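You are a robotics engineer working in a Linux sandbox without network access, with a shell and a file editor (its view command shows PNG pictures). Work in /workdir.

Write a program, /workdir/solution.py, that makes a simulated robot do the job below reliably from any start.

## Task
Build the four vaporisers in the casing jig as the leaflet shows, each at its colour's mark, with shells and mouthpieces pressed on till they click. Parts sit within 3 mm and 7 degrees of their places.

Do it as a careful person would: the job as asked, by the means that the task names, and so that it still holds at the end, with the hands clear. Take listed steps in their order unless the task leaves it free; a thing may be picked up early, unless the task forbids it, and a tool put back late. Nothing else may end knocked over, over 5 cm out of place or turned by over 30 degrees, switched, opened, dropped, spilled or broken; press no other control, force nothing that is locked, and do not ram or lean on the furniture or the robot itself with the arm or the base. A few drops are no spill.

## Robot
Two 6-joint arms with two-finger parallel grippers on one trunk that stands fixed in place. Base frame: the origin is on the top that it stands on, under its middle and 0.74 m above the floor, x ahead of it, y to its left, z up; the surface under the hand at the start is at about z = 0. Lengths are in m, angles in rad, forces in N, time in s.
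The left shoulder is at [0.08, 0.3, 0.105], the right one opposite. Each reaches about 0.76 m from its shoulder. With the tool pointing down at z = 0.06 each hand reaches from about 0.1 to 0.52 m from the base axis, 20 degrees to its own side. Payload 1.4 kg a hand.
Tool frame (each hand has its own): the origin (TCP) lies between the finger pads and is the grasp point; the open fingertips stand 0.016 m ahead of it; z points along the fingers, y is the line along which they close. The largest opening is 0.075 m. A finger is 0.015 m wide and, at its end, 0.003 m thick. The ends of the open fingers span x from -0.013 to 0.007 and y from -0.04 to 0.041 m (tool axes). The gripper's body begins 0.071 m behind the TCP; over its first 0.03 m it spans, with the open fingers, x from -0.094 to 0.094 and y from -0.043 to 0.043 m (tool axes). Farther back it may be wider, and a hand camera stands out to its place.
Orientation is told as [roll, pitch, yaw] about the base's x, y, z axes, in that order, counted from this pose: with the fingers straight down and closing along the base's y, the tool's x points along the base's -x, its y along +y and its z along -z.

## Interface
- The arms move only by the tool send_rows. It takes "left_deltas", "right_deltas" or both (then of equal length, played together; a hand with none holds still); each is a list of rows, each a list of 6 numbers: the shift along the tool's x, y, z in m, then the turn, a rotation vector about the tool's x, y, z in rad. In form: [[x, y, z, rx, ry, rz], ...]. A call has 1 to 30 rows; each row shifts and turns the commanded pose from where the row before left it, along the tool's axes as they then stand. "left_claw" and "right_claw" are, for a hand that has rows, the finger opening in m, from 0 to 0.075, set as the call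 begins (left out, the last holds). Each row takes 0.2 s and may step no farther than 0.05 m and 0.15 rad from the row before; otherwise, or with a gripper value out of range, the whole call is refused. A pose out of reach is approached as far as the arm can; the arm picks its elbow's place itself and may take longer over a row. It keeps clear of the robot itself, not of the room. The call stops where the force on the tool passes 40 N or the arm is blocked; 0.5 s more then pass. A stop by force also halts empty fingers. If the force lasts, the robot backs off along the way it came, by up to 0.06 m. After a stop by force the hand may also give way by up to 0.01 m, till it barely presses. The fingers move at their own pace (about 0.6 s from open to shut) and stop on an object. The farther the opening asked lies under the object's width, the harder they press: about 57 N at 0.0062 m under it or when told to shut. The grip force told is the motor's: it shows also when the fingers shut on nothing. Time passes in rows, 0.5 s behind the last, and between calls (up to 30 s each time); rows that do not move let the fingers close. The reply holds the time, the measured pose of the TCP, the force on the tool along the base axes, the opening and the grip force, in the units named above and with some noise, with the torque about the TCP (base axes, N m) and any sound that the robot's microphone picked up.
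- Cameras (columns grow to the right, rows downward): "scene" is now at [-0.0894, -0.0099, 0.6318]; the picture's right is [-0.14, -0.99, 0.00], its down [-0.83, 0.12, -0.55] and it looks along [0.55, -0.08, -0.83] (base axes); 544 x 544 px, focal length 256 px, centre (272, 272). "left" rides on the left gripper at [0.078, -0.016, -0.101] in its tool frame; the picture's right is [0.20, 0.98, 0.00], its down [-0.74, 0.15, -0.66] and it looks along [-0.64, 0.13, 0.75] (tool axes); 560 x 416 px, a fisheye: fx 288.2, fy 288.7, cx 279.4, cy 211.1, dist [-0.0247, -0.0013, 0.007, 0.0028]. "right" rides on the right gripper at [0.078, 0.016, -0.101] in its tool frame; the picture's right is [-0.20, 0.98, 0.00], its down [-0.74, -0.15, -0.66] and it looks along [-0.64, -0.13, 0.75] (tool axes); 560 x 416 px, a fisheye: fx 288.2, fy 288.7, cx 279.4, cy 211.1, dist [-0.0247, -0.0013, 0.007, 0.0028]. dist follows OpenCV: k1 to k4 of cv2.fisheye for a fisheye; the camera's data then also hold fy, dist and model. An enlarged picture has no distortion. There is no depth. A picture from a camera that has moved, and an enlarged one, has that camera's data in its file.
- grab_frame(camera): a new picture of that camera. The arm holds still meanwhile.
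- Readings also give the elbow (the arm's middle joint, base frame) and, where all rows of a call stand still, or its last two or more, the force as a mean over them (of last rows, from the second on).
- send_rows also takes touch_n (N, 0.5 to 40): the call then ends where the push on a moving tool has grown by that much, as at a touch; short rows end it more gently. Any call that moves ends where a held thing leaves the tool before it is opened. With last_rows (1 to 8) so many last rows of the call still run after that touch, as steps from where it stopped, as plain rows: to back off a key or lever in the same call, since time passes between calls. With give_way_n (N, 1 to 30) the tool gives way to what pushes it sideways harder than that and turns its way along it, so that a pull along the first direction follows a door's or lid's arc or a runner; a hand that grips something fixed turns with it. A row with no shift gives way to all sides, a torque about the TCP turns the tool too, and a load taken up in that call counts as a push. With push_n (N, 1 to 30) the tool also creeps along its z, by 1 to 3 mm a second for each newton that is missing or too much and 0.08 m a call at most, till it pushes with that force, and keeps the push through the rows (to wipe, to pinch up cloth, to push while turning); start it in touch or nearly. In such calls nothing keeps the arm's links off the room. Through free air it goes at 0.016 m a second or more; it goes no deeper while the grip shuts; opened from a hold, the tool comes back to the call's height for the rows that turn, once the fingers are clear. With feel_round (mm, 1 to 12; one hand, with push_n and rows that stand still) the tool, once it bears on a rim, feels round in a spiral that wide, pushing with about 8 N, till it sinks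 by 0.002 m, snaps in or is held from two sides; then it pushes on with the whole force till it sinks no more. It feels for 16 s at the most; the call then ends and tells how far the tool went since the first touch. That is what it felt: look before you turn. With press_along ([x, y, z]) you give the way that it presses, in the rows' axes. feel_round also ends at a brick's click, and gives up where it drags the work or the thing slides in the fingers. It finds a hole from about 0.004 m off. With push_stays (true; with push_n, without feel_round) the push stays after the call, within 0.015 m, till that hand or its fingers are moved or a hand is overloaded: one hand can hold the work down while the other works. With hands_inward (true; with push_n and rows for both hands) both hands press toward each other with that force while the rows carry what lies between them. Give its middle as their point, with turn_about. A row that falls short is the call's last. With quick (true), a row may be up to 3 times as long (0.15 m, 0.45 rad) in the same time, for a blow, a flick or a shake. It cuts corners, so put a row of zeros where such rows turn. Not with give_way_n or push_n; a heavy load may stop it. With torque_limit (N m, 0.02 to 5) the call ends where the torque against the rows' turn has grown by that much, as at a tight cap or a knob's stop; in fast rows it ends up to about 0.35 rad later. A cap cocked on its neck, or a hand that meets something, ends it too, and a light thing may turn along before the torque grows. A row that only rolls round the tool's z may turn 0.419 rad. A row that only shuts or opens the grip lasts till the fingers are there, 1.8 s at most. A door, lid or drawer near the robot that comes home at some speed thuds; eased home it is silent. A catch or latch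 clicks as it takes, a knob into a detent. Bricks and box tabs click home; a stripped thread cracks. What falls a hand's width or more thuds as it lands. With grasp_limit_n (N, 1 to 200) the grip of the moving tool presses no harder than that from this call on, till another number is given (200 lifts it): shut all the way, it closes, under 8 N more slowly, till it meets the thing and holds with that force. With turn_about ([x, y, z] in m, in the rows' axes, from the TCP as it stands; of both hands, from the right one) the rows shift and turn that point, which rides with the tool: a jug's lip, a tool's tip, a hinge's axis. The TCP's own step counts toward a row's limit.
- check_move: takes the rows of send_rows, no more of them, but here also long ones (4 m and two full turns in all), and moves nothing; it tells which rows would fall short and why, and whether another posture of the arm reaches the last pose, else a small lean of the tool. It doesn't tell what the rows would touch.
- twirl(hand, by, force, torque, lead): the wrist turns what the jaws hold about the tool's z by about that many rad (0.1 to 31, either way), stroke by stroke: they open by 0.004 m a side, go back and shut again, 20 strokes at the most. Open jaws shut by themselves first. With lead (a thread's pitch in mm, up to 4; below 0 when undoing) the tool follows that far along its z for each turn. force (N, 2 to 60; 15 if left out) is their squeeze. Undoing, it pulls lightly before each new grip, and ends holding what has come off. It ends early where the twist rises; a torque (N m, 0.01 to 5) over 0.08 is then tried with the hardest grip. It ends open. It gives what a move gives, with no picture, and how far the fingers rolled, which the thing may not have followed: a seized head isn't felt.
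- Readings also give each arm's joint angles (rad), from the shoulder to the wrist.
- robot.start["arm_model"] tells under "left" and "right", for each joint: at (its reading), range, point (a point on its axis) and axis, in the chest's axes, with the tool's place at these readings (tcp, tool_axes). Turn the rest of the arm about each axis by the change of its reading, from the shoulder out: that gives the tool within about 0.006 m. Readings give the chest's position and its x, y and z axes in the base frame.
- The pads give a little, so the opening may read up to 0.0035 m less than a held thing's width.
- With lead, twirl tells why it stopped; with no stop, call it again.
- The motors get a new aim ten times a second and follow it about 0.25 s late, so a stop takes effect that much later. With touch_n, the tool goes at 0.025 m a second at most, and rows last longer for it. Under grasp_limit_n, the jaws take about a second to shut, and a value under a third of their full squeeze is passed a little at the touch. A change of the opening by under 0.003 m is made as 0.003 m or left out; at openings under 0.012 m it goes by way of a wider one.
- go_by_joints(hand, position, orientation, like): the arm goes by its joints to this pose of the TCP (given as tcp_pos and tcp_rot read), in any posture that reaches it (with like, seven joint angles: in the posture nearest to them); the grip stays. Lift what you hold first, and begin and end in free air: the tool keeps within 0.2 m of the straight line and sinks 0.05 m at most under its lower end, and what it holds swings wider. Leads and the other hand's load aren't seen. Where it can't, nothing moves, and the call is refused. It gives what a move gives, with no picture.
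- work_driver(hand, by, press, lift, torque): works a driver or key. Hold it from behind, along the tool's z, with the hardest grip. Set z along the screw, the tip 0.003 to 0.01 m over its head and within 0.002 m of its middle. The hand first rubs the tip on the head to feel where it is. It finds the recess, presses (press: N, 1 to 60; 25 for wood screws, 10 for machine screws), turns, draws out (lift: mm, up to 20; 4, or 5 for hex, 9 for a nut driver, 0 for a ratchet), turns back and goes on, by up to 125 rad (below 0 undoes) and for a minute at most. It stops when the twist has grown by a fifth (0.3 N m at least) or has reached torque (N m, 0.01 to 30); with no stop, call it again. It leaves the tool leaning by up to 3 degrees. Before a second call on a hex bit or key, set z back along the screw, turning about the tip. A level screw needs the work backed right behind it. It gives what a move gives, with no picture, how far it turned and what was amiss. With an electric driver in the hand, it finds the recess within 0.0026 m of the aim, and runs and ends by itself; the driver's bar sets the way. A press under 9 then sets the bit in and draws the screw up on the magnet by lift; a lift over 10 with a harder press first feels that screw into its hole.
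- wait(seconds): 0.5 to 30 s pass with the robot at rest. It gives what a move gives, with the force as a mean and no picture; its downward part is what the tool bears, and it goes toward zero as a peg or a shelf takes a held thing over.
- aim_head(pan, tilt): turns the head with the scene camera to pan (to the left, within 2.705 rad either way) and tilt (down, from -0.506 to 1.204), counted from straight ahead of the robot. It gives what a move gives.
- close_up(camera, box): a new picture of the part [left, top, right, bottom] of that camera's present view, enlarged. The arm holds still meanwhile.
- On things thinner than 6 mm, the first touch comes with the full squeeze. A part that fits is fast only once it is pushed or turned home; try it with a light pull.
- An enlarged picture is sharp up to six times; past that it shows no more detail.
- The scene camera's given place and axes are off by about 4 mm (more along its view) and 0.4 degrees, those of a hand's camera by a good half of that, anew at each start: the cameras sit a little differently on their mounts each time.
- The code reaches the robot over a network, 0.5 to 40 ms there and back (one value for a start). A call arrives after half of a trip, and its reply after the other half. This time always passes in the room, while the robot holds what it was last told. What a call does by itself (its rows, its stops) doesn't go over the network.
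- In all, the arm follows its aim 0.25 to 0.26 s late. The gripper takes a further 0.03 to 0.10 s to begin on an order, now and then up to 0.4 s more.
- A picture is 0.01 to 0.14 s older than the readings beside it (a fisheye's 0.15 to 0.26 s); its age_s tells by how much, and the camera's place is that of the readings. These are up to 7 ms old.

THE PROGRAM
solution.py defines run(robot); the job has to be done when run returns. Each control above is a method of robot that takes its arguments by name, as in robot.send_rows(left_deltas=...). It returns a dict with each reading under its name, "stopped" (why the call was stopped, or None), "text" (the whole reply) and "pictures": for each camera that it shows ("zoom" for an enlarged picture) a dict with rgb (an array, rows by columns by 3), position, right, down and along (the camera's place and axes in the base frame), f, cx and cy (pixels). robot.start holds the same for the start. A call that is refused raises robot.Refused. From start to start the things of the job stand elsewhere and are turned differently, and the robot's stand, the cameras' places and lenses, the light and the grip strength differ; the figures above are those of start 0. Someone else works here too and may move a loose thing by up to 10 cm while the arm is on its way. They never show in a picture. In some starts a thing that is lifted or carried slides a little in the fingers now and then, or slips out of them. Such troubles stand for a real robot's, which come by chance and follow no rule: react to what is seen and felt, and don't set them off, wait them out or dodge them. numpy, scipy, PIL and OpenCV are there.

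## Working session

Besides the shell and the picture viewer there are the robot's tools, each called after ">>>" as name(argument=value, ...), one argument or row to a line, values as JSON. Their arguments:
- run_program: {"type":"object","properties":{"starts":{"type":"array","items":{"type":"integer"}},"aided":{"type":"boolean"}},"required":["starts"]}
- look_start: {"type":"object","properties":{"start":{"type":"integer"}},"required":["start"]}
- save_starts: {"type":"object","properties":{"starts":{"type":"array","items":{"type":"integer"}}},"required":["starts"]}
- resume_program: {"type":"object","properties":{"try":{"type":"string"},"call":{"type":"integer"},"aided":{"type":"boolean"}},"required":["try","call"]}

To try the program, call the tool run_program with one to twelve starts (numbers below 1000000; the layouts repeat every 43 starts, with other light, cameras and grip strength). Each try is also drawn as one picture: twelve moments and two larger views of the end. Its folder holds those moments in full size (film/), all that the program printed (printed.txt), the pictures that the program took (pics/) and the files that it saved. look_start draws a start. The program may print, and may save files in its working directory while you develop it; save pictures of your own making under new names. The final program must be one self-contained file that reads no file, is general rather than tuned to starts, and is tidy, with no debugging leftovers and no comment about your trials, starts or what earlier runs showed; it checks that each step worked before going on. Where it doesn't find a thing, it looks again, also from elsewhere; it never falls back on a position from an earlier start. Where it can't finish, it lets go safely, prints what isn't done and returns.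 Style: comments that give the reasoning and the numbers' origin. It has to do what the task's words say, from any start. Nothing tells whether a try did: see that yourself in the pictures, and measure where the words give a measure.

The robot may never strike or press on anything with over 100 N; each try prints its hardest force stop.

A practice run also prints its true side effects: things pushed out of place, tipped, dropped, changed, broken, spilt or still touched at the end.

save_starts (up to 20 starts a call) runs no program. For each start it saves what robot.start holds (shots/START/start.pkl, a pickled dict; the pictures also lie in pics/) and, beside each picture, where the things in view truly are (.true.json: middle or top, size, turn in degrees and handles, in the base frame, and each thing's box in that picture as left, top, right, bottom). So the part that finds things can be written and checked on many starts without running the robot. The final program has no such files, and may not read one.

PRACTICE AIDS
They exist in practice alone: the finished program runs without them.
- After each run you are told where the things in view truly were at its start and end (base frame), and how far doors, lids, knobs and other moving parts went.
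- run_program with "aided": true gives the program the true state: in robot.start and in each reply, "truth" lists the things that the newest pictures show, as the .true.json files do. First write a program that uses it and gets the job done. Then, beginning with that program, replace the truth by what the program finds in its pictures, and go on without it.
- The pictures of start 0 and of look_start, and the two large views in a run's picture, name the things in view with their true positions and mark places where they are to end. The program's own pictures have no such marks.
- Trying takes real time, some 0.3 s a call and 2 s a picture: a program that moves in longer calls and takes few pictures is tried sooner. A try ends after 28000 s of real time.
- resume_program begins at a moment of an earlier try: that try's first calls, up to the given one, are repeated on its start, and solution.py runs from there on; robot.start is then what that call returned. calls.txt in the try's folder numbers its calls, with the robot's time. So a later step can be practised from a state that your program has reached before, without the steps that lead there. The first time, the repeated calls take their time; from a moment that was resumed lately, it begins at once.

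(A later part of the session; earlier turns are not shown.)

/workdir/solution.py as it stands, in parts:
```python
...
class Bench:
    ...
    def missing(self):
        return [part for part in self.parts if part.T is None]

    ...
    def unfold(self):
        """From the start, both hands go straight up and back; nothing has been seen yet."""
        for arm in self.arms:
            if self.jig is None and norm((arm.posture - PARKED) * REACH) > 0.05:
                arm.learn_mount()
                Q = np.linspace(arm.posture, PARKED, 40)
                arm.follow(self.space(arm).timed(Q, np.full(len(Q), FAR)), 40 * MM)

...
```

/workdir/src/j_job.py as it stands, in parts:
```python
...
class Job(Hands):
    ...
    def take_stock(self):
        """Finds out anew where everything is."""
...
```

```bash
cd /workdir; cp solution.py hist/solution_2110.py; cp dev/stub.py solution.py; cat > dev/exp_stock.py <<'E'
from j_job import *
def run(robot):
    job=Job(robot); job.unfold(); job.take_stock(); print('missing',[p.name for p in job.missing()])
E
cat > dev/cfg.py <<'E'
LIMIT=600
DROPS={}
EXPERIMENT='exp_stock'
E
cat src/d_view.py; cat dev/dettest.py
```

```text
from b_shape import *  # DEV


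# ---------------------------------------------------------------------------
# Pictures, and the fit of a shape's pose to the edges in one.
# ---------------------------------------------------------------------------
BENCH_RGB = np.array([0.66, 1.0, 0.85])  # the green mat, in the light that makes white white


def white_balance(rgb, otherwise=np.full(3, 1 / 120)):
    """Gains that bring the mat in this picture to BENCH_RGB; each camera has its own cast."""
    x = rgb.reshape(-1, 3).astype(float)
    r, g, b = x.T
    mat = (g > 1.2 * r) & (g > 1.02 * b) & (b > 1.05 * r) & (g > 40)
    return BENCH_RGB / np.median(x[mat], 0) if mat.mean() > 0.03 else otherwise


def paints_of(colour):
    """How much each balanced colour looks like each paint, from 0 to 1.

    Ratios of the channels hardly change in shade. As (log R/G, log B/G) the mat lies at
    (-0.4, -0.15), red at (1.1, -0.1), yellow at (0.2, -1.3), blue at (-0.55, 0.6), purple
    at (0.45, 0.85) and greys at 0; the ramps lie about halfway between.
    """
    logs = np.log(np.maximum(colour, 0) + np.float32(0.04))
    a, b = logs[..., 0] - logs[..., 1], logs[..., 2] - logs[..., 1]
    light = logs.max(-1)
    red = ramp(a - np.abs(b), 0.15, 0.45)
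    yellow = ramp(-b - np.maximum(a, 0), 0.3, 0.6)
    blue = np.minimum(ramp(b - 0.3 * a, 0.22, 0.5), ramp(-a, 0.0, 0.2))
    purple = np.minimum(np.minimum(ramp(b, 0.18, 0.42), ramp(a, -0.1, 0.1)), ramp(b - 0.5 * a, 0, 0.2))
    rest = np.maximum(1 - red - yellow - blue - purple, 0)
    bench = rest * ramp(-a, 0.16, 0.32) * ramp(light, -1.3, -0.95)
    grey = rest - bench
    return np.stack([bench, red, yellow, blue, purple, grey * ramp(light, -0.75, -0.4),
                     grey * ramp(-light, 0.1, 0.45), grey, light], -1)


def camera_pose(picture):
    u, _, v = np.linalg.svd(np.array([picture[k] for k in ("right", "down", "along")], float).T)
    return pose(u @ v, picture["position"])


class View:
    """A picture with its camera. `C` is the best guess of the camera's true pose."""

    def __init__(self, picture, gains, C=None):
        self.image = picture["rgb"].astype(np.float32) * gains.astype(np.float32)
        self.size = np.array(self.image.shape[1::-1])
        self.f = np.array([picture["f"], picture.get("fy", picture["f"])])
        self.centre = np.array([picture["cx"], picture["cy"]]) - 0.5  # pixels count from their corner
        self.dist = picture.get("dist")
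        self.C = camera_pose(picture) if C is None else C
        self.maps = {}
        self.made_of = picture, gains  # DEV

    def project(self, P):
        """Pixels of points given in the camera's frame."""
        P = np.asarray(P)
        if self.dist is None:
            return P[..., :2] / np.maximum(P[..., 2:], 1e-3) * self.f + self.centre
        r = np.linalg.norm(P[..., :2], axis=-1, keepdims=True) + 1e-12
        t = np.arctan2(r, P[..., 2:])
        t = t * np.polyval([*self.dist[::-1], 1], np.minimum(t, 1.2) ** 2)
        return P[..., :2] * t / r * self.f + self.centre

    def pixels(self, P):
        return self.project(apply(inv(self.C), P))

    def rays(self, uv):
        xy = (np.asarray(uv, float) - self.centre) / self.f
        if self.dist is not None:
            r = np.linalg.norm(xy, axis=-1, keepdims=True) + 1e-12
            t = r
            for _ in range(3):
                t = r / np.polyval([*self.dist[::-1], 1], np.minimum(t, 1.2) ** 2)
            xy = xy * np.tan(np.minimum(t, 1.5)) / r
        return unit(np.concatenate([xy, np.ones_like(xy[..., :1])], -1))

    def on_plane(self, uv, z):
        d = self.rays(uv) @ self.C[:3, :3].T
        return self.C[:3, 3] + d * (z - self.C[2, 3]) / d[..., 2:]

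    def inside(self, uv, margin=0):
        return ((uv >= margin) & (uv <= self.size - 1 - margin)).all(-1)

    def sample(self, uv):
        return cv2.remap(self.image, uv.astype(np.float32), None, cv2.INTER_LINEAR,
                         borderMode=cv2.BORDER_REPLICATE)

    def paint_map(self, step):
        """Paints of the picture shrunk `step` times."""
        if step not in self.maps:
            small = cv2.resize(self.image, None, fx=1 / step, fy=1 / step, interpolation=cv2.INTER_AREA)
            self.maps[step] = paints_of(small if step > 1 else cv2.GaussianBlur(small, (0, 0), 0.7))
        return self.maps[step]


class Outline:
    """The edge points of a shape at pose T (camera frame) that the picture should show.

    Two rays, just either side of each point, tell which paints meet there, and whether
    one of the `others` (shape, pose) hides it. `key` is the paint whose map should step
    down along the normal where `sign` is 1, up where it is -1. With `plain`, any change of
    colour counts too, though less, and edges that no paint tells (`sign` 0) are taken in.
    """

    def __init__(self, view, shape, T, others=(), most=260, plain=False):
        eye = inv(T)[:3, 3]
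        sight = unit(eye - shape.points)
        f1, f2 = (shape.n1 * sight).sum(1), (shape.n2 * sight).sum(1)
        chosen = np.flatnonzero(shape.exact & ((f1 * f2 < 0) | ((f1 > 0) & (f2 > 0) & shape.crease)))
        P = apply(T, shape.points[chosen])
        chosen = chosen[view.inside(view.project(P), 4) & (P[:, 2] > 0.02)]
        if len(chosen) > 2 * most:
            chosen = chosen[np.linspace(0, len(chosen) - 1, 2 * most).astype(int)]
        P = apply(T, shape.points[chosen])
        uv, depth = view.project(P), np.linalg.norm(P, axis=1)
        run = unit(view.project(P + 1e-4 * shape.tangents[chosen] @ T[:3, :3].T) - uv)
        normal = run[:, ::-1] * (1, -1)
        aside = np.maximum(1.5, 0.35 * MM * view.f[0] / depth)[:, None] * normal
        rays = view.rays(np.vstack([uv - aside, uv + aside]))
        own, piece = shape.hit(T, rays)
        paint = np.where(np.isinf(own), BENCH, shape.paints[piece])
        met, depths = own.copy(), np.tile(depth, 2)
        for other, pose_ in others:
            centre = apply(pose_, other.centre)
            near = np.flatnonzero(np.linalg.norm(np.cross(rays, centre), axis=1) < other.radius)
            if len(near):
                t, piece = other.hit(pose_, rays[near])
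                closer = t < met[near]
                met[near[closer]], paint[near[closer]] = t[closer], other.paints[piece[closer]]
        in_front = (met < depths - 4 * MM).reshape(2, -1)
        hidden = in_front.all(0) | (in_front & (met < own).reshape(2, -1)).any(0)
        mine = np.isfinite(own).reshape(2, -1)
        before, after = paint.reshape(2, -1)
        # The more telling paint is the key: a colour before the mat; black is told by lightness.
        rank = np.array([2, 3, 3, 3, 3, 1, 0, 0])
        first = rank[before] + 0.5 * mine[0] >= rank[after] + 0.5 * mine[1]
        key, sign = np.where(first, before, after), np.where(first, 1, -1)
        grey = rank[key] < 3
        key[grey & ((before == BLACK) | (after == BLACK))] = LIGHT
        sign[(before == after) | (grey & ((before == MIXED) | (after == MIXED)))] = 0
        keep = np.flatnonzero(~hidden & mine.any(0) & ((sign != 0) | plain))
        self.points, self.uv, self.normal = shape.points[chosen[keep]], uv[keep], normal[keep]
        self.key, self.sign = key[keep], sign[keep]
        self.view, self.plain = view, plain

    def __len__(self):
        return len(self.points)

    def move(self, T):
        self.uv = self.view.project(apply(T, self.points))

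    def search(self, reach):
        """Offset (px) along each normal to the best edge within reach, and its strength."""
        w = 2 if reach < 5 else int(2 + reach / 5)
        s = np.arange(-reach - w - 1, reach + w + 2)
        line = self.uv[:, None] + s[None, :, None] * self.normal[:, None]
        side = self.normal[:, None, ::-1] * (1, -1)
        colour = sum(self.view.sample(line + k * side) for k in (-1, 0, 1)) / 3
        n = np.arange(len(self))
        levels = np.dstack([paints_of(colour)[n, :, self.key], np.log(np.maximum(colour, 0) + 0.15)])
        total = np.cumsum(np.pad(levels, ((0, 0), (1, 0), (0, 0))), 1)
        at = np.arange(w + 1, len(s) - w - 1)
        steps = (total[:, at] - total[:, at - w] - total[:, at + w + 1] + total[:, at + 1]) / w
        step = np.tanh(1.2 * steps[..., 0] * (self.sign * np.where(self.key == LIGHT, 1.6, 1))[:, None])
        if self.plain:
            step = np.maximum(step, 0) + 0.5 * np.tanh(4 * np.abs(steps[..., 1:]).max(2))
        step *= self.view.inside(line[:, at], 1)
        best = (step * np.exp(-0.5 * (s[at] / (reach + 1.0)) ** 2)).argmax(1)
        strength, i = step[n, best], at[best]
        # The paint maps are not linear in a blurred edge; its true place is where the
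        # colour itself changes fastest.
        window = colour[n[:, None], i[:, None] + np.arange(-3, 4)]
        change = np.diff(window, axis=1) @ unit(window[:, -1] - window[:, 0])[..., None]
        weight = np.maximum(change[..., 0] - 0.4 * change.max(1), 0) + 1e-9
        return s[i] + weight @ np.arange(-2.5, 3) / weight.sum(1), strength

    def slide(self, reach, spread_px=None):
        """The shift of the whole outline (px) that suits the paint maps best, and how well."""
        step = int(np.clip(round(reach / 16), 1, 6))
        maps = self.view.paint_map(step)
        use = np.flatnonzero(self.sign)[::max(1, len(self) // 120)]
        k = np.arange(-(reach // step), reach // step + 1, dtype=np.int32)
        du, dv = (g.ravel() for g in np.meshgrid(k, k))
        score = 0
        for way in (-1, 1):
            u, v = np.round((self.uv[use] + 0.5) / step - 0.5 + way * 1.6 * self.normal[use]).astype(np.int32).T
            values = maps[np.clip(v[:, None] + dv, 0, maps.shape[0] - 1),
                          np.clip(u[:, None] + du, 0, maps.shape[1] - 1), self.key[use, None]]
            score = score - way * self.sign[use, None] * values
        score = np.clip(score, -1, 1).mean(0)
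        best = (score - 0.05 * (du * du + dv * dv) * (step / reach) ** 2).argmax()
        return np.array([du[best], dv[best]]) * step, score[best]


def colour_shown(view, shape, T, others):
    """How much of a shape's colour the picture shows where it should; 1 if little of it is in sight."""
    uv = view.project(apply(T, shape.corners))
    grid = np.stack(np.meshgrid(*np.linspace(uv.min(0), uv.max(0), 24).T), -1)
    rays = view.rays(grid.reshape(-1, 2))
    depth, piece = shape.hit(T, rays)
    coloured = np.array([p.paint in COLOURS and not p.dark for p in shape.pieces])
    use = np.flatnonzero(np.isfinite(depth) & coloured[piece] & view.inside(grid).ravel())
    for other, pose_ in others:
        if len(use) >= 60:
            use = use[other.hit(pose_, rays[use])[0] > depth[use] - MM]
    return paints_of(view.sample(grid)).reshape(len(rays), -1)[use, shape.paints[piece[use]]].mean() if len(use) >= 60 else 1.0


class Fit:
    """Pose T of a shape in the camera's frame, from a guess with covariance `prior`.

    `support` is the share of its outline that is found on an edge and `sharpness` the share found
    to within 0.3 mm; `info` is what the picture alone tells about the pose (inverse covariance),
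    `count` the number of points in view, `evidence` how many more of them fit than would by chance.
    """

    def __init__(self, view, shape, guess, prior, others=(), slack=3 * MM, start=None, fine=True):
        self.args = view, shape, guess, prior, others, slack  # DEV
        self.T = guess.copy() if start is None else start.copy()
        self.support, self.sharpness, self.evidence, self.count = 0.0, 0.0, 0.0, 0
        self.info, most = np.zeros((6, 6)), 260 if fine else 120
        middle = apply(self.T, shape.centre)
        depth = norm(middle) if shape.radius < 0.06 else max(0.6 * norm(middle), 0.1)
        scale = view.f[0] / depth
        reach = int(np.clip(slack * scale, 3, 100))
        if reach > 14:
            outline = Outline(view, shape, self.T, others, most)
            if len(outline) < 12:
                return
            duv = outline.slide(reach)[0]
            uv = outline.uv.mean(0)
            distance = np.linalg.norm(apply(self.T, outline.points), axis=1).mean()
            self.T[:3, 3] += (view.rays(uv + duv) - view.rays(uv)) * distance
            reach = int(np.clip(reach / 3, 10, 20))
        # Light and shade make an outline look some 0.2 mm larger or smaller all round, which
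        # passes for a shift along the line of sight. That share is taken out again at the end.
        swell = np.r_[middle * 0.2 * MM / shape.radius, 0, 0, 0]
        belief = np.linalg.inv(prior + np.outer(swell, swell))
        reaches = [reach] * 2 + [r for r in (12, 8, 5) if r < reach] + [3] * (2 + fine)
        for k, reach in enumerate(reaches):
            plain = fine and k >= 2 and reach <= max(5, MM * scale)  # else any edge nearby would do
            if k % 2 == 0 or k == len(reaches) - 1 or plain > outline.plain:
                outline = Outline(view, shape, self.T, others, most, plain)
            if len(outline) < 12:
                if plain or not fine:
                    return
                continue
            outline.move(self.T)
            offset, strength = outline.search(reach)
            target = outline.uv + offset[:, None] * outline.normal
            found = ramp(strength, 0.18, 0.45)
            for width in (0.6, 0.35, 0.25):
                P = apply(self.T, outline.points)
                uv = view.project(P)
                slope = np.stack([((view.project(P + 1e-5 * e) - uv) * outline.normal).sum(1)
                                  for e in np.eye(3)], 1) / 1e-5
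                J = np.hstack([slope, np.cross(P - self.T[:3, 3], slope)])
                miss = ((target - uv) * outline.normal).sum(1)
                soft = max(reach * width, 0.2 * MM * scale)
                weight = found / (1 + (miss / soft) ** 2) ** 2
                # Neighbouring points share their errors: count them as 40 independent ones,
                # each off by the blur (0.35 px) and the model's own error (0.1 mm).
                weight *= min(1, 40 / len(miss)) / (0.35 ** 2 + (0.1 * MM * scale) ** 2 + 0.1 * (reach - 3))
                info, pull = (J.T * weight) @ J, (J.T * weight) @ miss
                self.T = nudge(self.T, np.linalg.solve(info + belief, pull + belief @ gap(self.T, guess)))
        self.T = nudge(self.T, -swell * (swell @ belief @ gap(guess, self.T)))
        self.info = info - np.outer(info @ swell, info @ swell) / (1 + swell @ info @ swell)
        self.count = len(outline)
        share = np.where(outline.sign == 0, 0.15, 1)  # a crease shows only in some lights
        if fine:  # edges alone can deceive: an empty nest has just the outline of a cap
            found = found * ramp(colour_shown(view, shape, self.T, others), 0.03, 0.15)
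        self.support = float(np.average(found * (np.abs(miss) < max(1.5, 0.45 * MM * scale)), weights=share))
        self.sharpness = float(np.average(found * np.exp(-(miss / max(0.8, 0.3 * MM * scale)) ** 2), weights=share))
        self.evidence = (self.sharpness - 0.2) * share.sum()
        self.outline, self.miss, self.found = outline, miss, found  # DEV


def best_fit(view, shape, guess, prior, others=(), slack=3 * MM, start=None):
    """A wide search can end on a neighbouring edge; then one that keeps nearer does better."""
    fit = Fit(view, shape, guess, prior, others, slack, start)
    for narrow in (2.2 * MM, 1 * MM):
        if fit.support < 0.85 and narrow < slack:
            fit = max(fit, Fit(view, shape, guess, prior, others, narrow, start), key=lambda f: f.evidence)
    return fit
import sys; sys.path.insert(0,'/workdir/dev')
from scn import *
import kin
def arm_things(q=[0,-0.45,1.3,0.9,0,0]):
    out=[]
    for h in ('left','right'):
        k=kin.Kin(h); F=k.frames(np.array(q,float))
        out.append(Thing('base',Shape([block(MIXED,0,135,80,84,20,x=8)],spacing=1),shift(*k.base[:2],0)))
        out.append(Thing('upper',Shape([block(MIXED,10,300,85,85,15)],spacing=1),F[1]))
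    out.append(Thing('pole',Shape([block(MIXED,0,40,108,108,53)],spacing=1),shift(0.004,0,0)))
    return out
def detect(s):
    v,J,F,L=scene(s); t0=time.time()
    flat=[Thing('jig',JIG,J),Thing('rack',RACK,locate(v,RACK,J@shift(0,0.114),spread([15,15,.5],[.1,.1,4]),slack=30*MM).world),
      Thing('leaflet',LEAFLET,J@shift(0,0.22))]+[Thing('plate',Shape([block(BLACK,0,3,72,204)],spacing=1),shift(0.06,y)) for y in (-.3,.3)]
    def zone(P):
        x,y,_=apply(inv(J),P); return -0.37<x<0.52 and y<(0.225 if abs(x)<0.21 else 0.4) and P[0]>-0.05
    S=Search(v,flat,arm_things(),zone,0.75); parts=new_parts(); found=S.run(parts)
    return v,J,L,S,parts,time.time()-t0
if __name__=='__main__':
  out={}
  for s in [int(a) for a in sys.argv[1:]]:
    v,J,L,S,parts,dt=detect(s)
    truth={}
    for p in L:
        for o in p['truth'] or []: truth[tuple(o['centre'])]=o
    print('start',s,'found',sum(p.T is not None for p in parts),'truth',len(truth),'time %.1f'%dt,'missing',[p.name for p in parts if p.T is None])
    D=[];used=set()
    for c,o in truth.items():
        cand=[p for p in parts if p.T is not None and o['name'].endswith(p.name)]
        if not cand: print('   no',o['name'],c); continue
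        p=min(cand,key=lambda p:norm(p.middle-c)); D.append((o,p,p.middle-c)); used.add(p)
    off=np.median([d[2] for d in D],0)
    for o,p,d in D:
        tilt=np.arccos(np.clip(p.T[2,2],-1,1))/DEG; yaw=np.arctan2(p.T[1,0],p.T[0,0])/DEG; dy=wrap(yaw-o['yaw'],180 if p.kind.symmetric else 360)
        if norm(d-off)>5*MM or abs(tilt-o['tilt'])>7 or abs(dy)>8: print('   ',o['name'],o['centre'],((d-off)/MM).round(1),'tilt',o['tilt'],round(tilt),'dyaw',round(dy))
    print('    off',(off/MM).round(1))
    im=show(v,[(p.shape,inv(v.C)@p.T) for p in parts if p.T is not None]); cv2.imwrite(f'/tmp/det{s}.png',im)
    pickle.dump(dict(J=J,rack=S.flat[1].T,parts=[p.T for p in parts]),open(f'/tmp/lay{s}.pkl','wb'))
```

>>> run_program(
  starts=[16],
)

```text
start 16: the program ran to its end; ended at 112 s after 67 calls; force stops 0; side effects: none; picture: runs/028_start16/film.png
truly, at the start (base frame, m): red end cap middle [0.259, 0.191, 0.009], turned -86.0 degrees; padded core middle [0.49, -0.106, 0.04], turned -111.0 degrees; top seal middle [0.264, -0.344, 0.007], turned 119.0 degrees; yellow end cap middle [0.319, 0.201, 0.009], turned 170.0 degrees; padded core middle [0.235, -0.215, 0.04], turned 51.0 degrees; top seal middle [0.219, 0.062, 0.007], turned -51.0 degrees; blue end cap middle [0.157, 0.055, 0.009], turned -131.0 degrees; padded core middle [0.352, -0.017, 0.04], turned 114.0 degrees; top seal middle [0.358, 0.038, 0.007], turned 26.0 degrees; purple end cap middle [0.233, 0.262, 0.009], turned 177.0 degrees; padded core middle [0.309, -0.242, 0.04], turned 106.0 degrees; top seal middle [0.309, -0.188, 0.007], turned 60.0 degrees; red shell middle [0.409, 0.147, 0.012], turned -124.0 degrees; red mouthpiece middle [0.448, -0.213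, 0.01], turned -163.0 degrees; yellow shell middle [0.311, 0.292, 0.012], turned 73.0 degrees; yellow mouthpiece middle [0.46, -0.283, 0.01], turned 148.0 degrees
truly, at the end (base frame, m): red end cap middle [0.259, 0.191, 0.009], turned -86.0 degrees; padded core middle [0.49, -0.106, 0.04], turned -111.0 degrees; top seal middle [0.264, -0.344, 0.007], turned 119.0 degrees; yellow end cap middle [0.319, 0.201, 0.009], turned 170.0 degrees; padded core middle [0.235, -0.215, 0.04], turned 51.0 degrees; top seal middle [0.219, 0.062, 0.007], turned -51.0 degrees; blue end cap middle [0.157, 0.055, 0.009], turned -131.0 degrees; padded core middle [0.352, -0.017, 0.04], turned 114.0 degrees; top seal middle [0.358, 0.038, 0.007], turned 26.0 degrees; purple end cap middle [0.233, 0.262, 0.009], turned 177.0 degrees; padded core middle [0.309, -0.242, 0.04], turned 106.0 degrees; top seal middle [0.309, -0.188, 0.007], turned 60.0 degrees; red shell middle [0.409, 0.147, 0.012], turned -124.0 degrees; red mouthpiece middle [0.448, -0.213, 0.01], turned -163.0 degrees; yellow shell middle [0.311, 0.292, 0.012], turned 73.0 degrees; yellow mouthpiece middle [0.46, -0.283, 0.01], turned 148.0 degrees
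missing ['core']
```

```bash
cd /workdir && cat dev/cfg.py && wc -l src/*.py && ls runs/028_start16 runs/028_start16/fits | head -50 && cat runs/028_start16/dev.txt | head -60
```

```text
LIMIT=600
DROPS={}
EXPERIMENT='exp_stock'
   113 src/a_geom.py
   103 src/b_shape.py
   187 src/c_parts.py
   287 src/d_view.py
   109 src/devlog.py
   296 src/e_find.py
   391 src/f_arm.py
   458 src/g_plan.py
   322 src/h_bench.py
   401 src/i_hands.py
   167 src/j_job.py
  2834 total
runs/028_start16:
calls.txt
ck0067.pkl
dev.txt
film
film.png
fits
pics
printed.txt
replies.pkl
solution.py

runs/028_start16/fits:
001.jpg
001.pkl
002.jpg
002.pkl
003.jpg
003.pkl
004.jpg
004.pkl
005.jpg
005.pkl
006.jpg
006.pkl
007.jpg
007.pkl
008.jpg
008.pkl
009.jpg
009.pkl
010.jpg
010.pkl
011.jpg
011.pkl
012.jpg
012.pkl
013.jpg
013.pkl
014.jpg
014.pkl
015.jpg
015.pkl
016.jpg
016.pkl
017.jpg
017.pkl
018.jpg
018.pkl
019.jpg
   0    2    #1 fingers sup 0.84 n 354
   3    5    #2 fingers sup 0.81 n 358
   7   12 jig support 0.9953301926565988
   7   12 rack 0.8847913867804598 (0.2 0.1 -0.2)mm (0.0 -0.0 -0.0)deg
   7   12 leaflet 0.9528301886792453 (7.5 59.3 -0.3)mm (-0.0 0.0 -0.4)deg
   7   12 lid 0.999278044902091 (1.2 1.3 0.0)mm (0.0 -0.0 0.2)deg
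   7   29 found yellow shell [312. 292.  12.] tilt 90 
   7   29 found red shell [407. 147.  12.] tilt 91 
   7   29 found purple shell [410. 228.  12.] tilt 90 
   7   29 found blue shell [352. 120.  12.] tilt 90 
   7   29 found core [ 232. -213.   40.] tilt 1 
   7   29 found core [350. -17.  40.] tilt 1 
   7   29 found yellow mouthpiece [ 455. -283.   10.] tilt 111 
   7   29 found core [ 305. -241.   40.] tilt 0 
   7   29 found purple mouthpiece [ 364. -337.   10.] tilt 111 
   7   29 found red mouthpiece [ 444. -213.   10.] tilt 111 
   7   29 found yellow end cap [318. 202.   9.] tilt 0 
   7   29 found blue mouthpiece [ 357. -210.   10.] tilt 111 
   7   29 found purple end cap [232. 263.   9.] tilt 0 
   7   29 found red end cap [258. 192.   9.] tilt 0 
   7   29 found top seal [218.  63.   7.] tilt 0 
   7   29 found top seal [ 307. -187.    7.] tilt 0 
   7   29 found top seal [ 261. -344.    7.] tilt 0 
   7   29 found top seal [358.  38.   7.] tilt 0 
   7   29 found blue end cap [156.  57.   9.] tilt 0 
   7   29    #3 scene; missing ['core']
  28   41    #4 fingers sup 0.86 n 357
  28   42    #5 calibrate sup 0.97 n 512
  28   42    surprise 1.0 (1.5 8.5 3.2)mm (0.7 1.5 0.0)deg left (-0.1 -0.1 -0.1)mm (0.0 -0.0 0.0)deg
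  32   46    #6 fingers sup 0.84 n 274
  32   47    #7 calibrate sup 0.98 n 520
  32   47    surprise 2.3 (3.5 -1.2 3.1)mm (-0.5 0.1 0.0)deg left (-0.4 0.3 -0.0)mm (-0.0 0.0 0.1)deg
  39   53    #8 calibrate sup 0.99 n 451
  39   53    surprise 1.5 (-0.5 0.9 -1.0)mm (-0.0 -0.1 0.1)deg left (0.1 -0.2 0.2)mm (0.0 0.1 -0.2)deg
  46   58    #9 calibrate sup 0.99 n 495
  46   58    surprise 0.7 (-0.0 0.4 0.6)mm (-0.1 -0.1 -0.1)deg left (-0.0 0.0 -0.1)mm (0.0 -0.0 0.1)deg
  49   62    #10 calibrate sup 0.98 n 520
  49   62    surprise 1.3 (0.2 -0.5 -0.2)mm (0.1 -0.0 0.1)deg left (-0.3 -0.0 -0.2)mm (-0.1 -0.0 -0.1)deg
  49   62 left (7.7 3.9 -0.9)mm (0.3 -0.5 0.1)deg [ 0.24 -0.35  0.27  1.71  1.75  0.03  0.05  0.05  0.39  0.69] (4.6 1.8 -2.8)mm (0.1 0.1 -0.2)deg
  57   68    #11 fingers sup 0.72 n 360
  57   69    #12 calibrate sup 1.00 n 477
  57   69    surprise 0.9 (-5.6 0.5 1.8)mm (-0.2 -1.6 1.8)deg left (0.1 -0.1 -0.0)mm (0.0 0.0 -0.0)deg
  64   75    #13 fingers sup 0.92 n 278
  64   76    #14 calibrate sup 0.99 n 512
  64   76    surprise 1.3 (-0.3 3.1 -0.6)mm (-0.4 0.3 -0.1)deg left (0.1 -0.2 0.0)mm (0.1 0.0 0.1)deg
  73   83    #15 calibrate sup 0.98 n 426
  73   83    surprise 2.4 (-4.1 0.5 0.7)mm (0.1 -0.7 0.1)deg left (0.3 -0.6 0.2)mm (-0.0 0.1 -0.1)deg
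  77   88    #16 calibrate sup 0.98 n 428
  77   88    surprise 2.0 (-1.3 -1.2 1.1)mm (0.2 -0.5 -0.1)deg left (-0.0 0.5 -0.0)mm (-0.1 0.1 0.1)deg
  86   93    #17 calibrate sup 0.99 n 518
  86   93    surprise 2.1 (-0.1 0.0 -0.6)mm (-0.3 -0.0 0.0)deg left (-0.0 0.4 0.5)mm (0.1 0.0 0.0)deg
  86   93 right (-7.0 4.7 1.8)mm (-0.0 -0.5 -0.1)deg [-0.32 -0.3   0.17 -0.75  0.73 -2.4   0.07  0.05  0.32  0.95] (-3.4 -1.6 2.6)mm (-0.0 -0.1 -0.1)deg
  91   99    #18 scene; missing ['core']
  96  103    #19 scene; missing ['core']
  98  108    #20 scene; missing ['core']
 105  117    #21 scene; missing ['core']
 112  123    #22 scene; missing ['core']
 112  123    CK 67 stock
```

```bash
cd /workdir && cat src/e_find.py
```

```text
from c_parts import *  # DEV
from d_view import *  # DEV


def find_jig(view):
    """The jig's pose from a picture of the bench, or None."""
    cell = 3 * MM
    x, y = np.meshgrid(np.arange(0.1, 0.5, cell), np.arange(-0.55, 0.55, cell), indexing="ij")
    uv = view.pixels(np.stack([x, y, np.full_like(x, 6 * MM)], -1))
    flat = paints_of(view.sample(uv)) * view.inside(uv)[..., None]
    best = (0, None)
    for yaw in np.arange(-120, -59, 3) * DEG:
        score = 0
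        for k, colour in enumerate(COLOURS):
            for paint, across, size in ((colour, -30, (3, 9)), (BLACK, 16, (2, 12)), (BLACK, -16, (2, 12))):
                d = rz(yaw) @ [(k - 1.5) * 62 * MM, across * MM, 0] / cell
                mean = cv2.blur(flat[..., paint], size[::-1])
                moved = cv2.warpAffine(mean, np.float32([[1, 0, -d[1]], [0, 1, -d[0]]]), mean.shape[::-1])
                score = score + moved * (1 if paint == colour else 0.25)
        at = np.unravel_index(score.argmax(), score.shape)
        best = max(best, (score[at], (x[at], y[at], yaw)), key=lambda b: b[0])
    if best[0] < 2.2:
        return None
    x, y, yaw = best[1]
    return pose(rz(yaw), (x, y, 0))


def locate(view, shape, guess, prior, others=(), slack=3 * MM, fine=True):
    """A Fit with poses and covariance in the world's frame; its result is in `world`."""
    back = inv(view.C)
    R = turn6(back[:3, :3])
    task = view, shape, back @ guess, R @ prior @ R.T, [(o.shape, back @ o.T) for o in others], slack
    fit = best_fit(*task) if fine else Fit(*task, fine=False)
    fit.world = view.C @ fit.T
    return fit


def in_sight(lens, C, P, things, margin=4):
    """Which points a camera at pose C has in its picture, with none of the things before them."""
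    back = inv(C)
    P = apply(back, P)
    rays, depth = unit(P), np.linalg.norm(P, axis=1)
    seen = lens.inside(lens.project(P), margin) & (P[:, 2] > 0.03)
    for thing in things:
        near = np.flatnonzero(seen & (np.linalg.norm(np.cross(rays, apply(back, thing.middle)), axis=1) < thing.shape.radius))
        if len(near):
            seen[near] = thing.shape.hit(back @ thing.T, rays[near])[0] > depth[near] - 2 * MM
    return seen


def facing(view, core, fit, others):
    """How well a fit has the core's battery on the right side. Turned by half, a core has much the
    same outline, but its blue is then wrong over 0.2 to 0.45 of the battery's area."""
    back, battery = inv(view.C), Shape([p for p in core.shape.pieces if p.paint == BLUE])
    P = apply(fit.T, battery.corners)
    uv = view.project(P)
    margin = 0.25 * np.ptp(uv, axis=0).max()
    grid = np.stack(np.meshgrid(*np.linspace(uv.min(0) - margin, uv.max(0) + margin, 50).T), -1)
    rays, free = view.rays(grid.reshape(-1, 2)), view.inside(grid).ravel()
    depth, piece = core.shape.hit(fit.T, rays)
    drawn = np.isfinite(depth) & (core.shape.paints[piece] == BLUE)
    for other in others:
        behind = np.inf if BLUE in other.shape.paints else norm(P.mean(0))
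        free &= other.shape.hit(back @ other.T, rays)[0] >= np.minimum(depth, behind)
    wrong = np.abs(paints_of(view.sample(grid))[..., BLUE].ravel() - drawn)[free].sum()
    return 0.5 * fit.sharpness - wrong / max(np.isfinite(battery.hit(fit.T, rays)[0]).sum(), 1)


def band_wrong(view, shell, T, others):
    """Whether a shell shows its colour where pose T has the white band, and less so near its other end."""
    coloured = []
    for z, unseen in ((BAND, 0.0), (LENGTH - BAND, 0.3)):
        corners = ring(z, *BODY)
        P = apply(T, along_edges(corners, np.roll(corners, 1, 0), 2 * MM)[0])
        uv = view.pixels(P[in_sight(view, view.C, P, others + [Thing(shell.name, shell.shape, T)])])
        coloured.append(paints_of(view.sample(uv[None]))[0, :, shell.paint].mean() if len(uv) > 7 else unseen)
    dev.say("   band %.2f %.2f" % tuple(coloured))  # DEV
    return coloured[0] > coloured[1] + 0.3


def shows_through(view, shape, fit, behind, others):
    """The share of a thing's edges that are seen although the fitted shape should hide them."""
    back = inv(view.C)
    lines = Outline(view, behind.shape, back @ behind.T, [(t.shape, back @ t.T) for t in others if t is not behind], 900)
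    if len(lines) == 0:
        return 0.0
    hidden = np.all([np.isfinite(shape.hit(fit.T, view.rays(lines.uv + k * lines.normal))[0]) for k in (-6, 6)], axis=0)
    return (lines.search(2)[1][hidden] > 0.35).sum() / max(hidden.sum(), 10)


def draw(canvas, view, shape, T, step, corner=(0, 0), label=None):
    """Paints a shape at world pose T into a picture shrunk `step` times, far pieces first."""
    M = inv(view.C) @ T
    eye = inv(M)[:3, 3]
    for piece in sorted(shape.pieces, key=lambda p: -(abs(eye[2] - np.clip(eye[2], *p.span))
                                                      + 0.01 * norm(eye - p.middle))):
        P = apply(M, piece.corners)
        if P[:, 2].min() > 0.01:
            uv = (view.project(P) + 0.5) / step - 0.5 - corner
            hull = cv2.convexHull(np.clip(uv * 16, -1e6, 1e6).astype(np.int32))
            cv2.fillConvexPoly(canvas, hull, int(piece.paint if label is None else label), cv2.LINE_8, 4)


def resting(shape, R, xy, floor=0.0):
    """The pose with turn R that has its middle over xy and its lowest corner on the floor."""
    return pose(R, (*(xy - (R @ shape.centre)[:2]), floor - (shape.corners @ R[2]).min()))


class Search:
    """Looks for parts in a view, by what they would add to a drawing of the things known.

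    Each patch of paint that the drawing lacks is compared with every way a missing part
    can lie. The best few are fitted to the edges, and the one that explains most is kept.
    `flat` things lie under parts; `screens` may hide them; `zone` tells where parts can be.
    With `askew`, parts may also lean on something, as they do after a fall.
    """

    SUITS = 2.45  # a part in plain view suits the picture by about 3.4, a false one by less than this

    def __init__(self, view, flat, screens, zone, distance, askew=False):
        self.view, self.flat, self.screens, self.zone, self.askew = view, list(flat), list(screens), zone, askew
        self.step = max(1, round(1.3 * MM * view.f[0] / distance))
        self.paints = view.paint_map(self.step)
        self.parts = []

    def floor(self, P):
        """What a part at P most likely stands on: the jig's plate or the bench."""
        x, y, _ = apply(inv(self.flat[0].T), P)
        return PLATE * MM * (JIG.low[0] < x < JIG.high[0] and JIG.low[1] < y < JIG.high[1])

    def gains(self):
        """For each paint, what a pixel gains by being drawn in it instead of as it is."""
        view, size = self.view, self.paints.shape[:2]
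        labels, front, blind = (np.zeros(size, np.uint8) for _ in range(3))
        for thing in self.flat + sorted(self.parts, key=lambda t: -norm(t.middle - view.C[:3, 3])):
            draw(labels, view, thing.shape, thing.T, self.step)
        for things, canvas in ((self.parts, front), (self.screens, blind)):
            for thing in things:
                draw(canvas, view, thing.shape, thing.T, self.step, label=1)
        now = np.take_along_axis(self.paints, labels[..., None], 2)
        gain = self.paints[..., :LIGHT] - now
        # Where a known part is drawn, a new one may as well lie behind it.
        gain[front > 0] = np.maximum(gain[front > 0], -0.15)
        gain[blind > 0] = np.minimum(gain[blind > 0], 0) * 0.3
        return gain

    def patches(self, gain, paint):
        """Box, area and place of each unexplained patch of a paint."""
        mask = cv2.morphologyEx((gain[..., paint] > 0.5).astype(np.uint8), cv2.MORPH_OPEN, np.ones((3, 3)))
        _, _, stats, centres = cv2.connectedComponentsWithStats(mask)
        for (x, y, w, h, area), centre in zip(stats[1:], centres[1:]):
            P = self.view.on_plane((centre + 0.5) * self.step - 0.5, 15 * MM)
            pixel = norm(P - self.view.C[:3, 3]) * self.step / self.view.f[0]
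            if 50 < area * (pixel / MM) ** 2 < 9000 and self.zone(P):
                yield (x, y, w, h), area, P

    def template(self, shape, T):
        """A small drawing of the shape, and where its corner lies."""
        uv = (self.view.pixels(apply(T, shape.corners)) + 0.5) / self.step - 0.5
        corner = np.floor(uv.min(0)).astype(int) - 3
        size = np.minimum(np.ceil(uv.max(0)).astype(int) + 4 - corner, 400)
        canvas = np.zeros(size[::-1], np.uint8)
        draw(canvas, self.view, shape, T, self.step, corner)
        return canvas, corner

    @staticmethod
    def window(gain, corner, size):
        out = np.zeros((size[1], size[0], gain.shape[2]), np.float32)
        low, high = np.maximum(corner, 0), np.minimum(corner + size, gain.shape[1::-1])
        if (high > low).all():
            (a, b), (c, d) = low - corner, high - corner
            out[b:d, a:c] = gain[low[1]:high[1], low[0]:high[0]]
        return out

    def scores(self, gain, part, canvas, low, size):
        """The gain of a drawing at each place in a window, less the same paint just outside it."""
        area = self.window(gain, low, size)
        rim = cv2.dilate((canvas > 0).astype(np.uint8), np.ones((5, 5))) > (canvas > 0)
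        layers = [(np.maximum(area[..., part.paint], 0), -0.6 * rim)]
        layers += [(area[..., p], canvas == p) for p in set(part.shape.paints)]
        return sum(cv2.matchTemplate(np.ascontiguousarray(a), b.astype(np.float32), cv2.TM_CCORR) for a, b in layers)

    def guesses(self, gain, part, box, area):
        """The best place and heading for each way the part can lie on a patch."""
        view, shape = self.view, part.shape
        centre = (np.array(box[:2]) + np.array(box[2:]) / 2) * self.step
        leans = [rx(0)] + [turn(a * DEG) for turn in (rx, ry) for a in (22, -22) if self.askew and part.kind is not CORE]
        for lean, (rest, usual) in itertools.product(leans, part.kind.rests):
            rest = lean @ rest
            half = part.kind.symmetric and abs(rest[2, 2]) > 0.99
            height = resting(shape, rest, np.zeros(2))[2, 3] + (rest @ shape.centre)[2]
            floor = self.floor(view.on_plane(centre, height))
            height += floor
            xy = view.on_plane(centre, height)[:2]
            found = []
            for yaw in np.arange(0, 180 if half else 360, 15) * DEG:
                T = resting(shape, rz(yaw) @ rest, xy, floor)
                canvas, corner = self.template(shape, T)
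                if (canvas == part.paint).sum() > 5 * area:
                    continue
                v, u = np.nonzero(canvas == part.paint)
                if len(u) == 0:
                    continue
                # Slide it so that its main paint covers the patch, or any piece of a larger one.
                play = np.abs(np.array(box[2:]) - (np.ptp(u), np.ptp(v))) // 2 + 4
                low = np.array(box[:2]) + np.array(box[2:]) // 2 - ((u.min() + u.max()) // 2, (v.min() + v.max()) // 2) - play
                scores = self.scores(gain, part, canvas, low, 2 * play + canvas.shape[::-1])
                _, score, _, at = cv2.minMaxLoc(scores)
                moved = view.on_plane(centre + (low + at - corner) * self.step, height)[:2]
                found.append((score * (0.9 + 0.1 * usual), yaw, usual, resting(shape, rz(yaw) @ rest, moved, floor)))
            found.sort(key=lambda f: -f[0])
            other = [f for f in found if abs(wrap(f[1] - found[0][1], np.pi if half else 2 * np.pi)) > 50 * DEG]
            for score, _, usual, T in found[:1] + other[:1]:
                yield score, part, usual, T

    def shading(self, shape, T, canvas, corner):
        """Correlation of the picture's lightness with the rule that tops are light and hollows dark."""
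        v, u = np.nonzero(canvas)
        uv = np.stack([u, v], 1) + corner
        uv = uv[((uv >= 0) & (uv < self.paints.shape[1::-1])).all(1)][::max(1, len(uv) // 400)]
        rays = self.view.rays((uv + 0.5) * self.step - 0.5)
        M = inv(self.view.C) @ T
        depth, piece = shape.hit(M, rays)
        use = np.isfinite(depth) & (shape.paints[piece] == shape.paints[0])
        if use.sum() < 20:
            return 0.0
        P = apply(inv(M), rays[use] * depth[use, None])
        normals = np.stack([shape.distance(P + 1e-5 * e) - shape.distance(P - 1e-5 * e) for e in np.eye(3)], 1)
        model = np.where([shape.pieces[i].dark for i in piece[use]], -0.6, unit(normals) @ T[2, :3])
        light = self.paints[uv[use, 1], uv[use, 0], LIGHT]
        model, light = model - model.mean(), light - light.mean()
        return float(model @ light / np.sqrt((model @ model + 0.02 * len(P)) * (light @ light + 0.005 * len(P))))

    def judge(self, gain, part, usual, T):
        """Fits a guess to the edges. Returns how likely it is beside other readings, how well it
        suits the picture, and its pose."""
        near = [t for t in self.flat + self.parts + self.screens
                if t in self.screens or norm(t.middle - T[:3, 3]) < t.shape.radius + 0.15]
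        loose = 10 if self.askew else 7 if part.kind is CORE and T[2, 2] < 0.9 else 0.7
        prior = spread([4, 4, loose * 0.6], [loose, loose, 10])
        if self.askew:  # it may lie on top of something, and so be nearer than it was thought
            sight = np.r_[unit(T[:3, 3] - self.view.C[:3, 3]) * 8 * MM, 0, 0, 0]
            prior += np.outer(sight, sight)
        fit = locate(self.view, part.shape, T, prior, near, 4 * MM, fine=False)
        canvas, corner = self.template(part.shape, fit.world)
        size = np.array(canvas.shape[::-1])
        score = float(self.scores(gain, part, canvas, corner, size)[0, 0])
        if score < 0.2 * max((canvas > 0).sum(), 10) or not self.zone(apply(fit.world, part.shape.centre)):
            return -np.inf, 0.0, T
        lowest = apply(fit.world, part.shape.corners)[:, 2].min()
        if lowest < 0:  # it only seems smaller than it is
            sight = fit.world[:3, 3] - self.view.C[:3, 3]
            fit.world = shift(*sight * -lowest / min(sight[2], -0.05)) @ fit.world
        match = np.take_along_axis(self.window(self.paints, corner, size), canvas[..., None], 2)[canvas > 0].mean()
        back = inv(self.view.C)
        lines = Outline(self.view, part.shape, fit.T, [(t.shape, back @ t.T) for t in near], 150, plain=True)
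        creases = lines.search(1)[1][lines.sign == 0] if len(lines) else []
        suits = (match + fit.support + (np.mean(creases) if len(creases) > 8 else 0.4)
                 + self.shading(part.shape, fit.world, canvas, corner))
        if 1.9 < suits < self.SUITS:  # odd light spoils paint and shading, but no false part has such sharp edges
            fine = locate(self.view, part.shape, fit.world, spread(2, 2), near, 2 * MM)
            suits += 0.55 * (fine.sharpness > 0.5 and fine.evidence > 40)
        self.last = np.round([match, fit.support, np.mean(creases) if len(creases) > 8 else 0.4, suits], 2)  # DEV
        area = score * (self.step * norm(fit.T[:3, 3]) / self.view.f[0] / MM) ** 2
        return np.log(area) + suits + 0.5 * fit.sharpness + 0.7 * usual, suits, fit.world

    def run(self, missing, known=()):
        """Gives each missing part that is seen its pose; returns those parts."""
        self.parts, missing, readings, found = list(known), list(missing), {}, []
        while missing:
            gain, options = self.gains(), []
            for paint in {part.paint for part in missing}:
                kinds = {p.kind: p for p in missing if p.paint == paint}
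                for box, area, _ in self.patches(gain, paint):
                    key = (paint, *box, area)
                    if key not in readings:
                        guesses = sorted((g for p in kinds.values() for g in self.guesses(gain, p, box, area)),
                                         key=lambda g: -g[0])
                        readings[key] = [(*self.judge(gain, *g[1:]), g[1].kind) for g in guesses[:8]
                                         if g[0] > max(0.62 * guesses[0][0], 0.2 * area)]
                    options += [(likely, T, kinds[kind], key) for likely, suits, T, kind in readings[key]
                                if kind in kinds and suits > self.SUITS]
            if not options:
                break
            _, T, part, key = max(options, key=lambda option: option[0])
            loose = self.askew or abs(T[2, 2]) < 0.9  # on a rounded side it can rest at many angles
            part.T, part.doubt = T, spread([2.5, 2.5, 2], 5) if loose else spread([2.5, 2.5, 0.7], [1, 1, 5])
            readings[key] = []
            missing.remove(part)
            self.parts.append(part)
            found.append(part)
            # Readings of other patches that this part has just explained are void.
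            for key, old in list(readings.items()):
                if any(norm(apply(r[2], r[3].centre) - part.middle) < 0.06 for r in old):
                    del readings[key]
        return found
```

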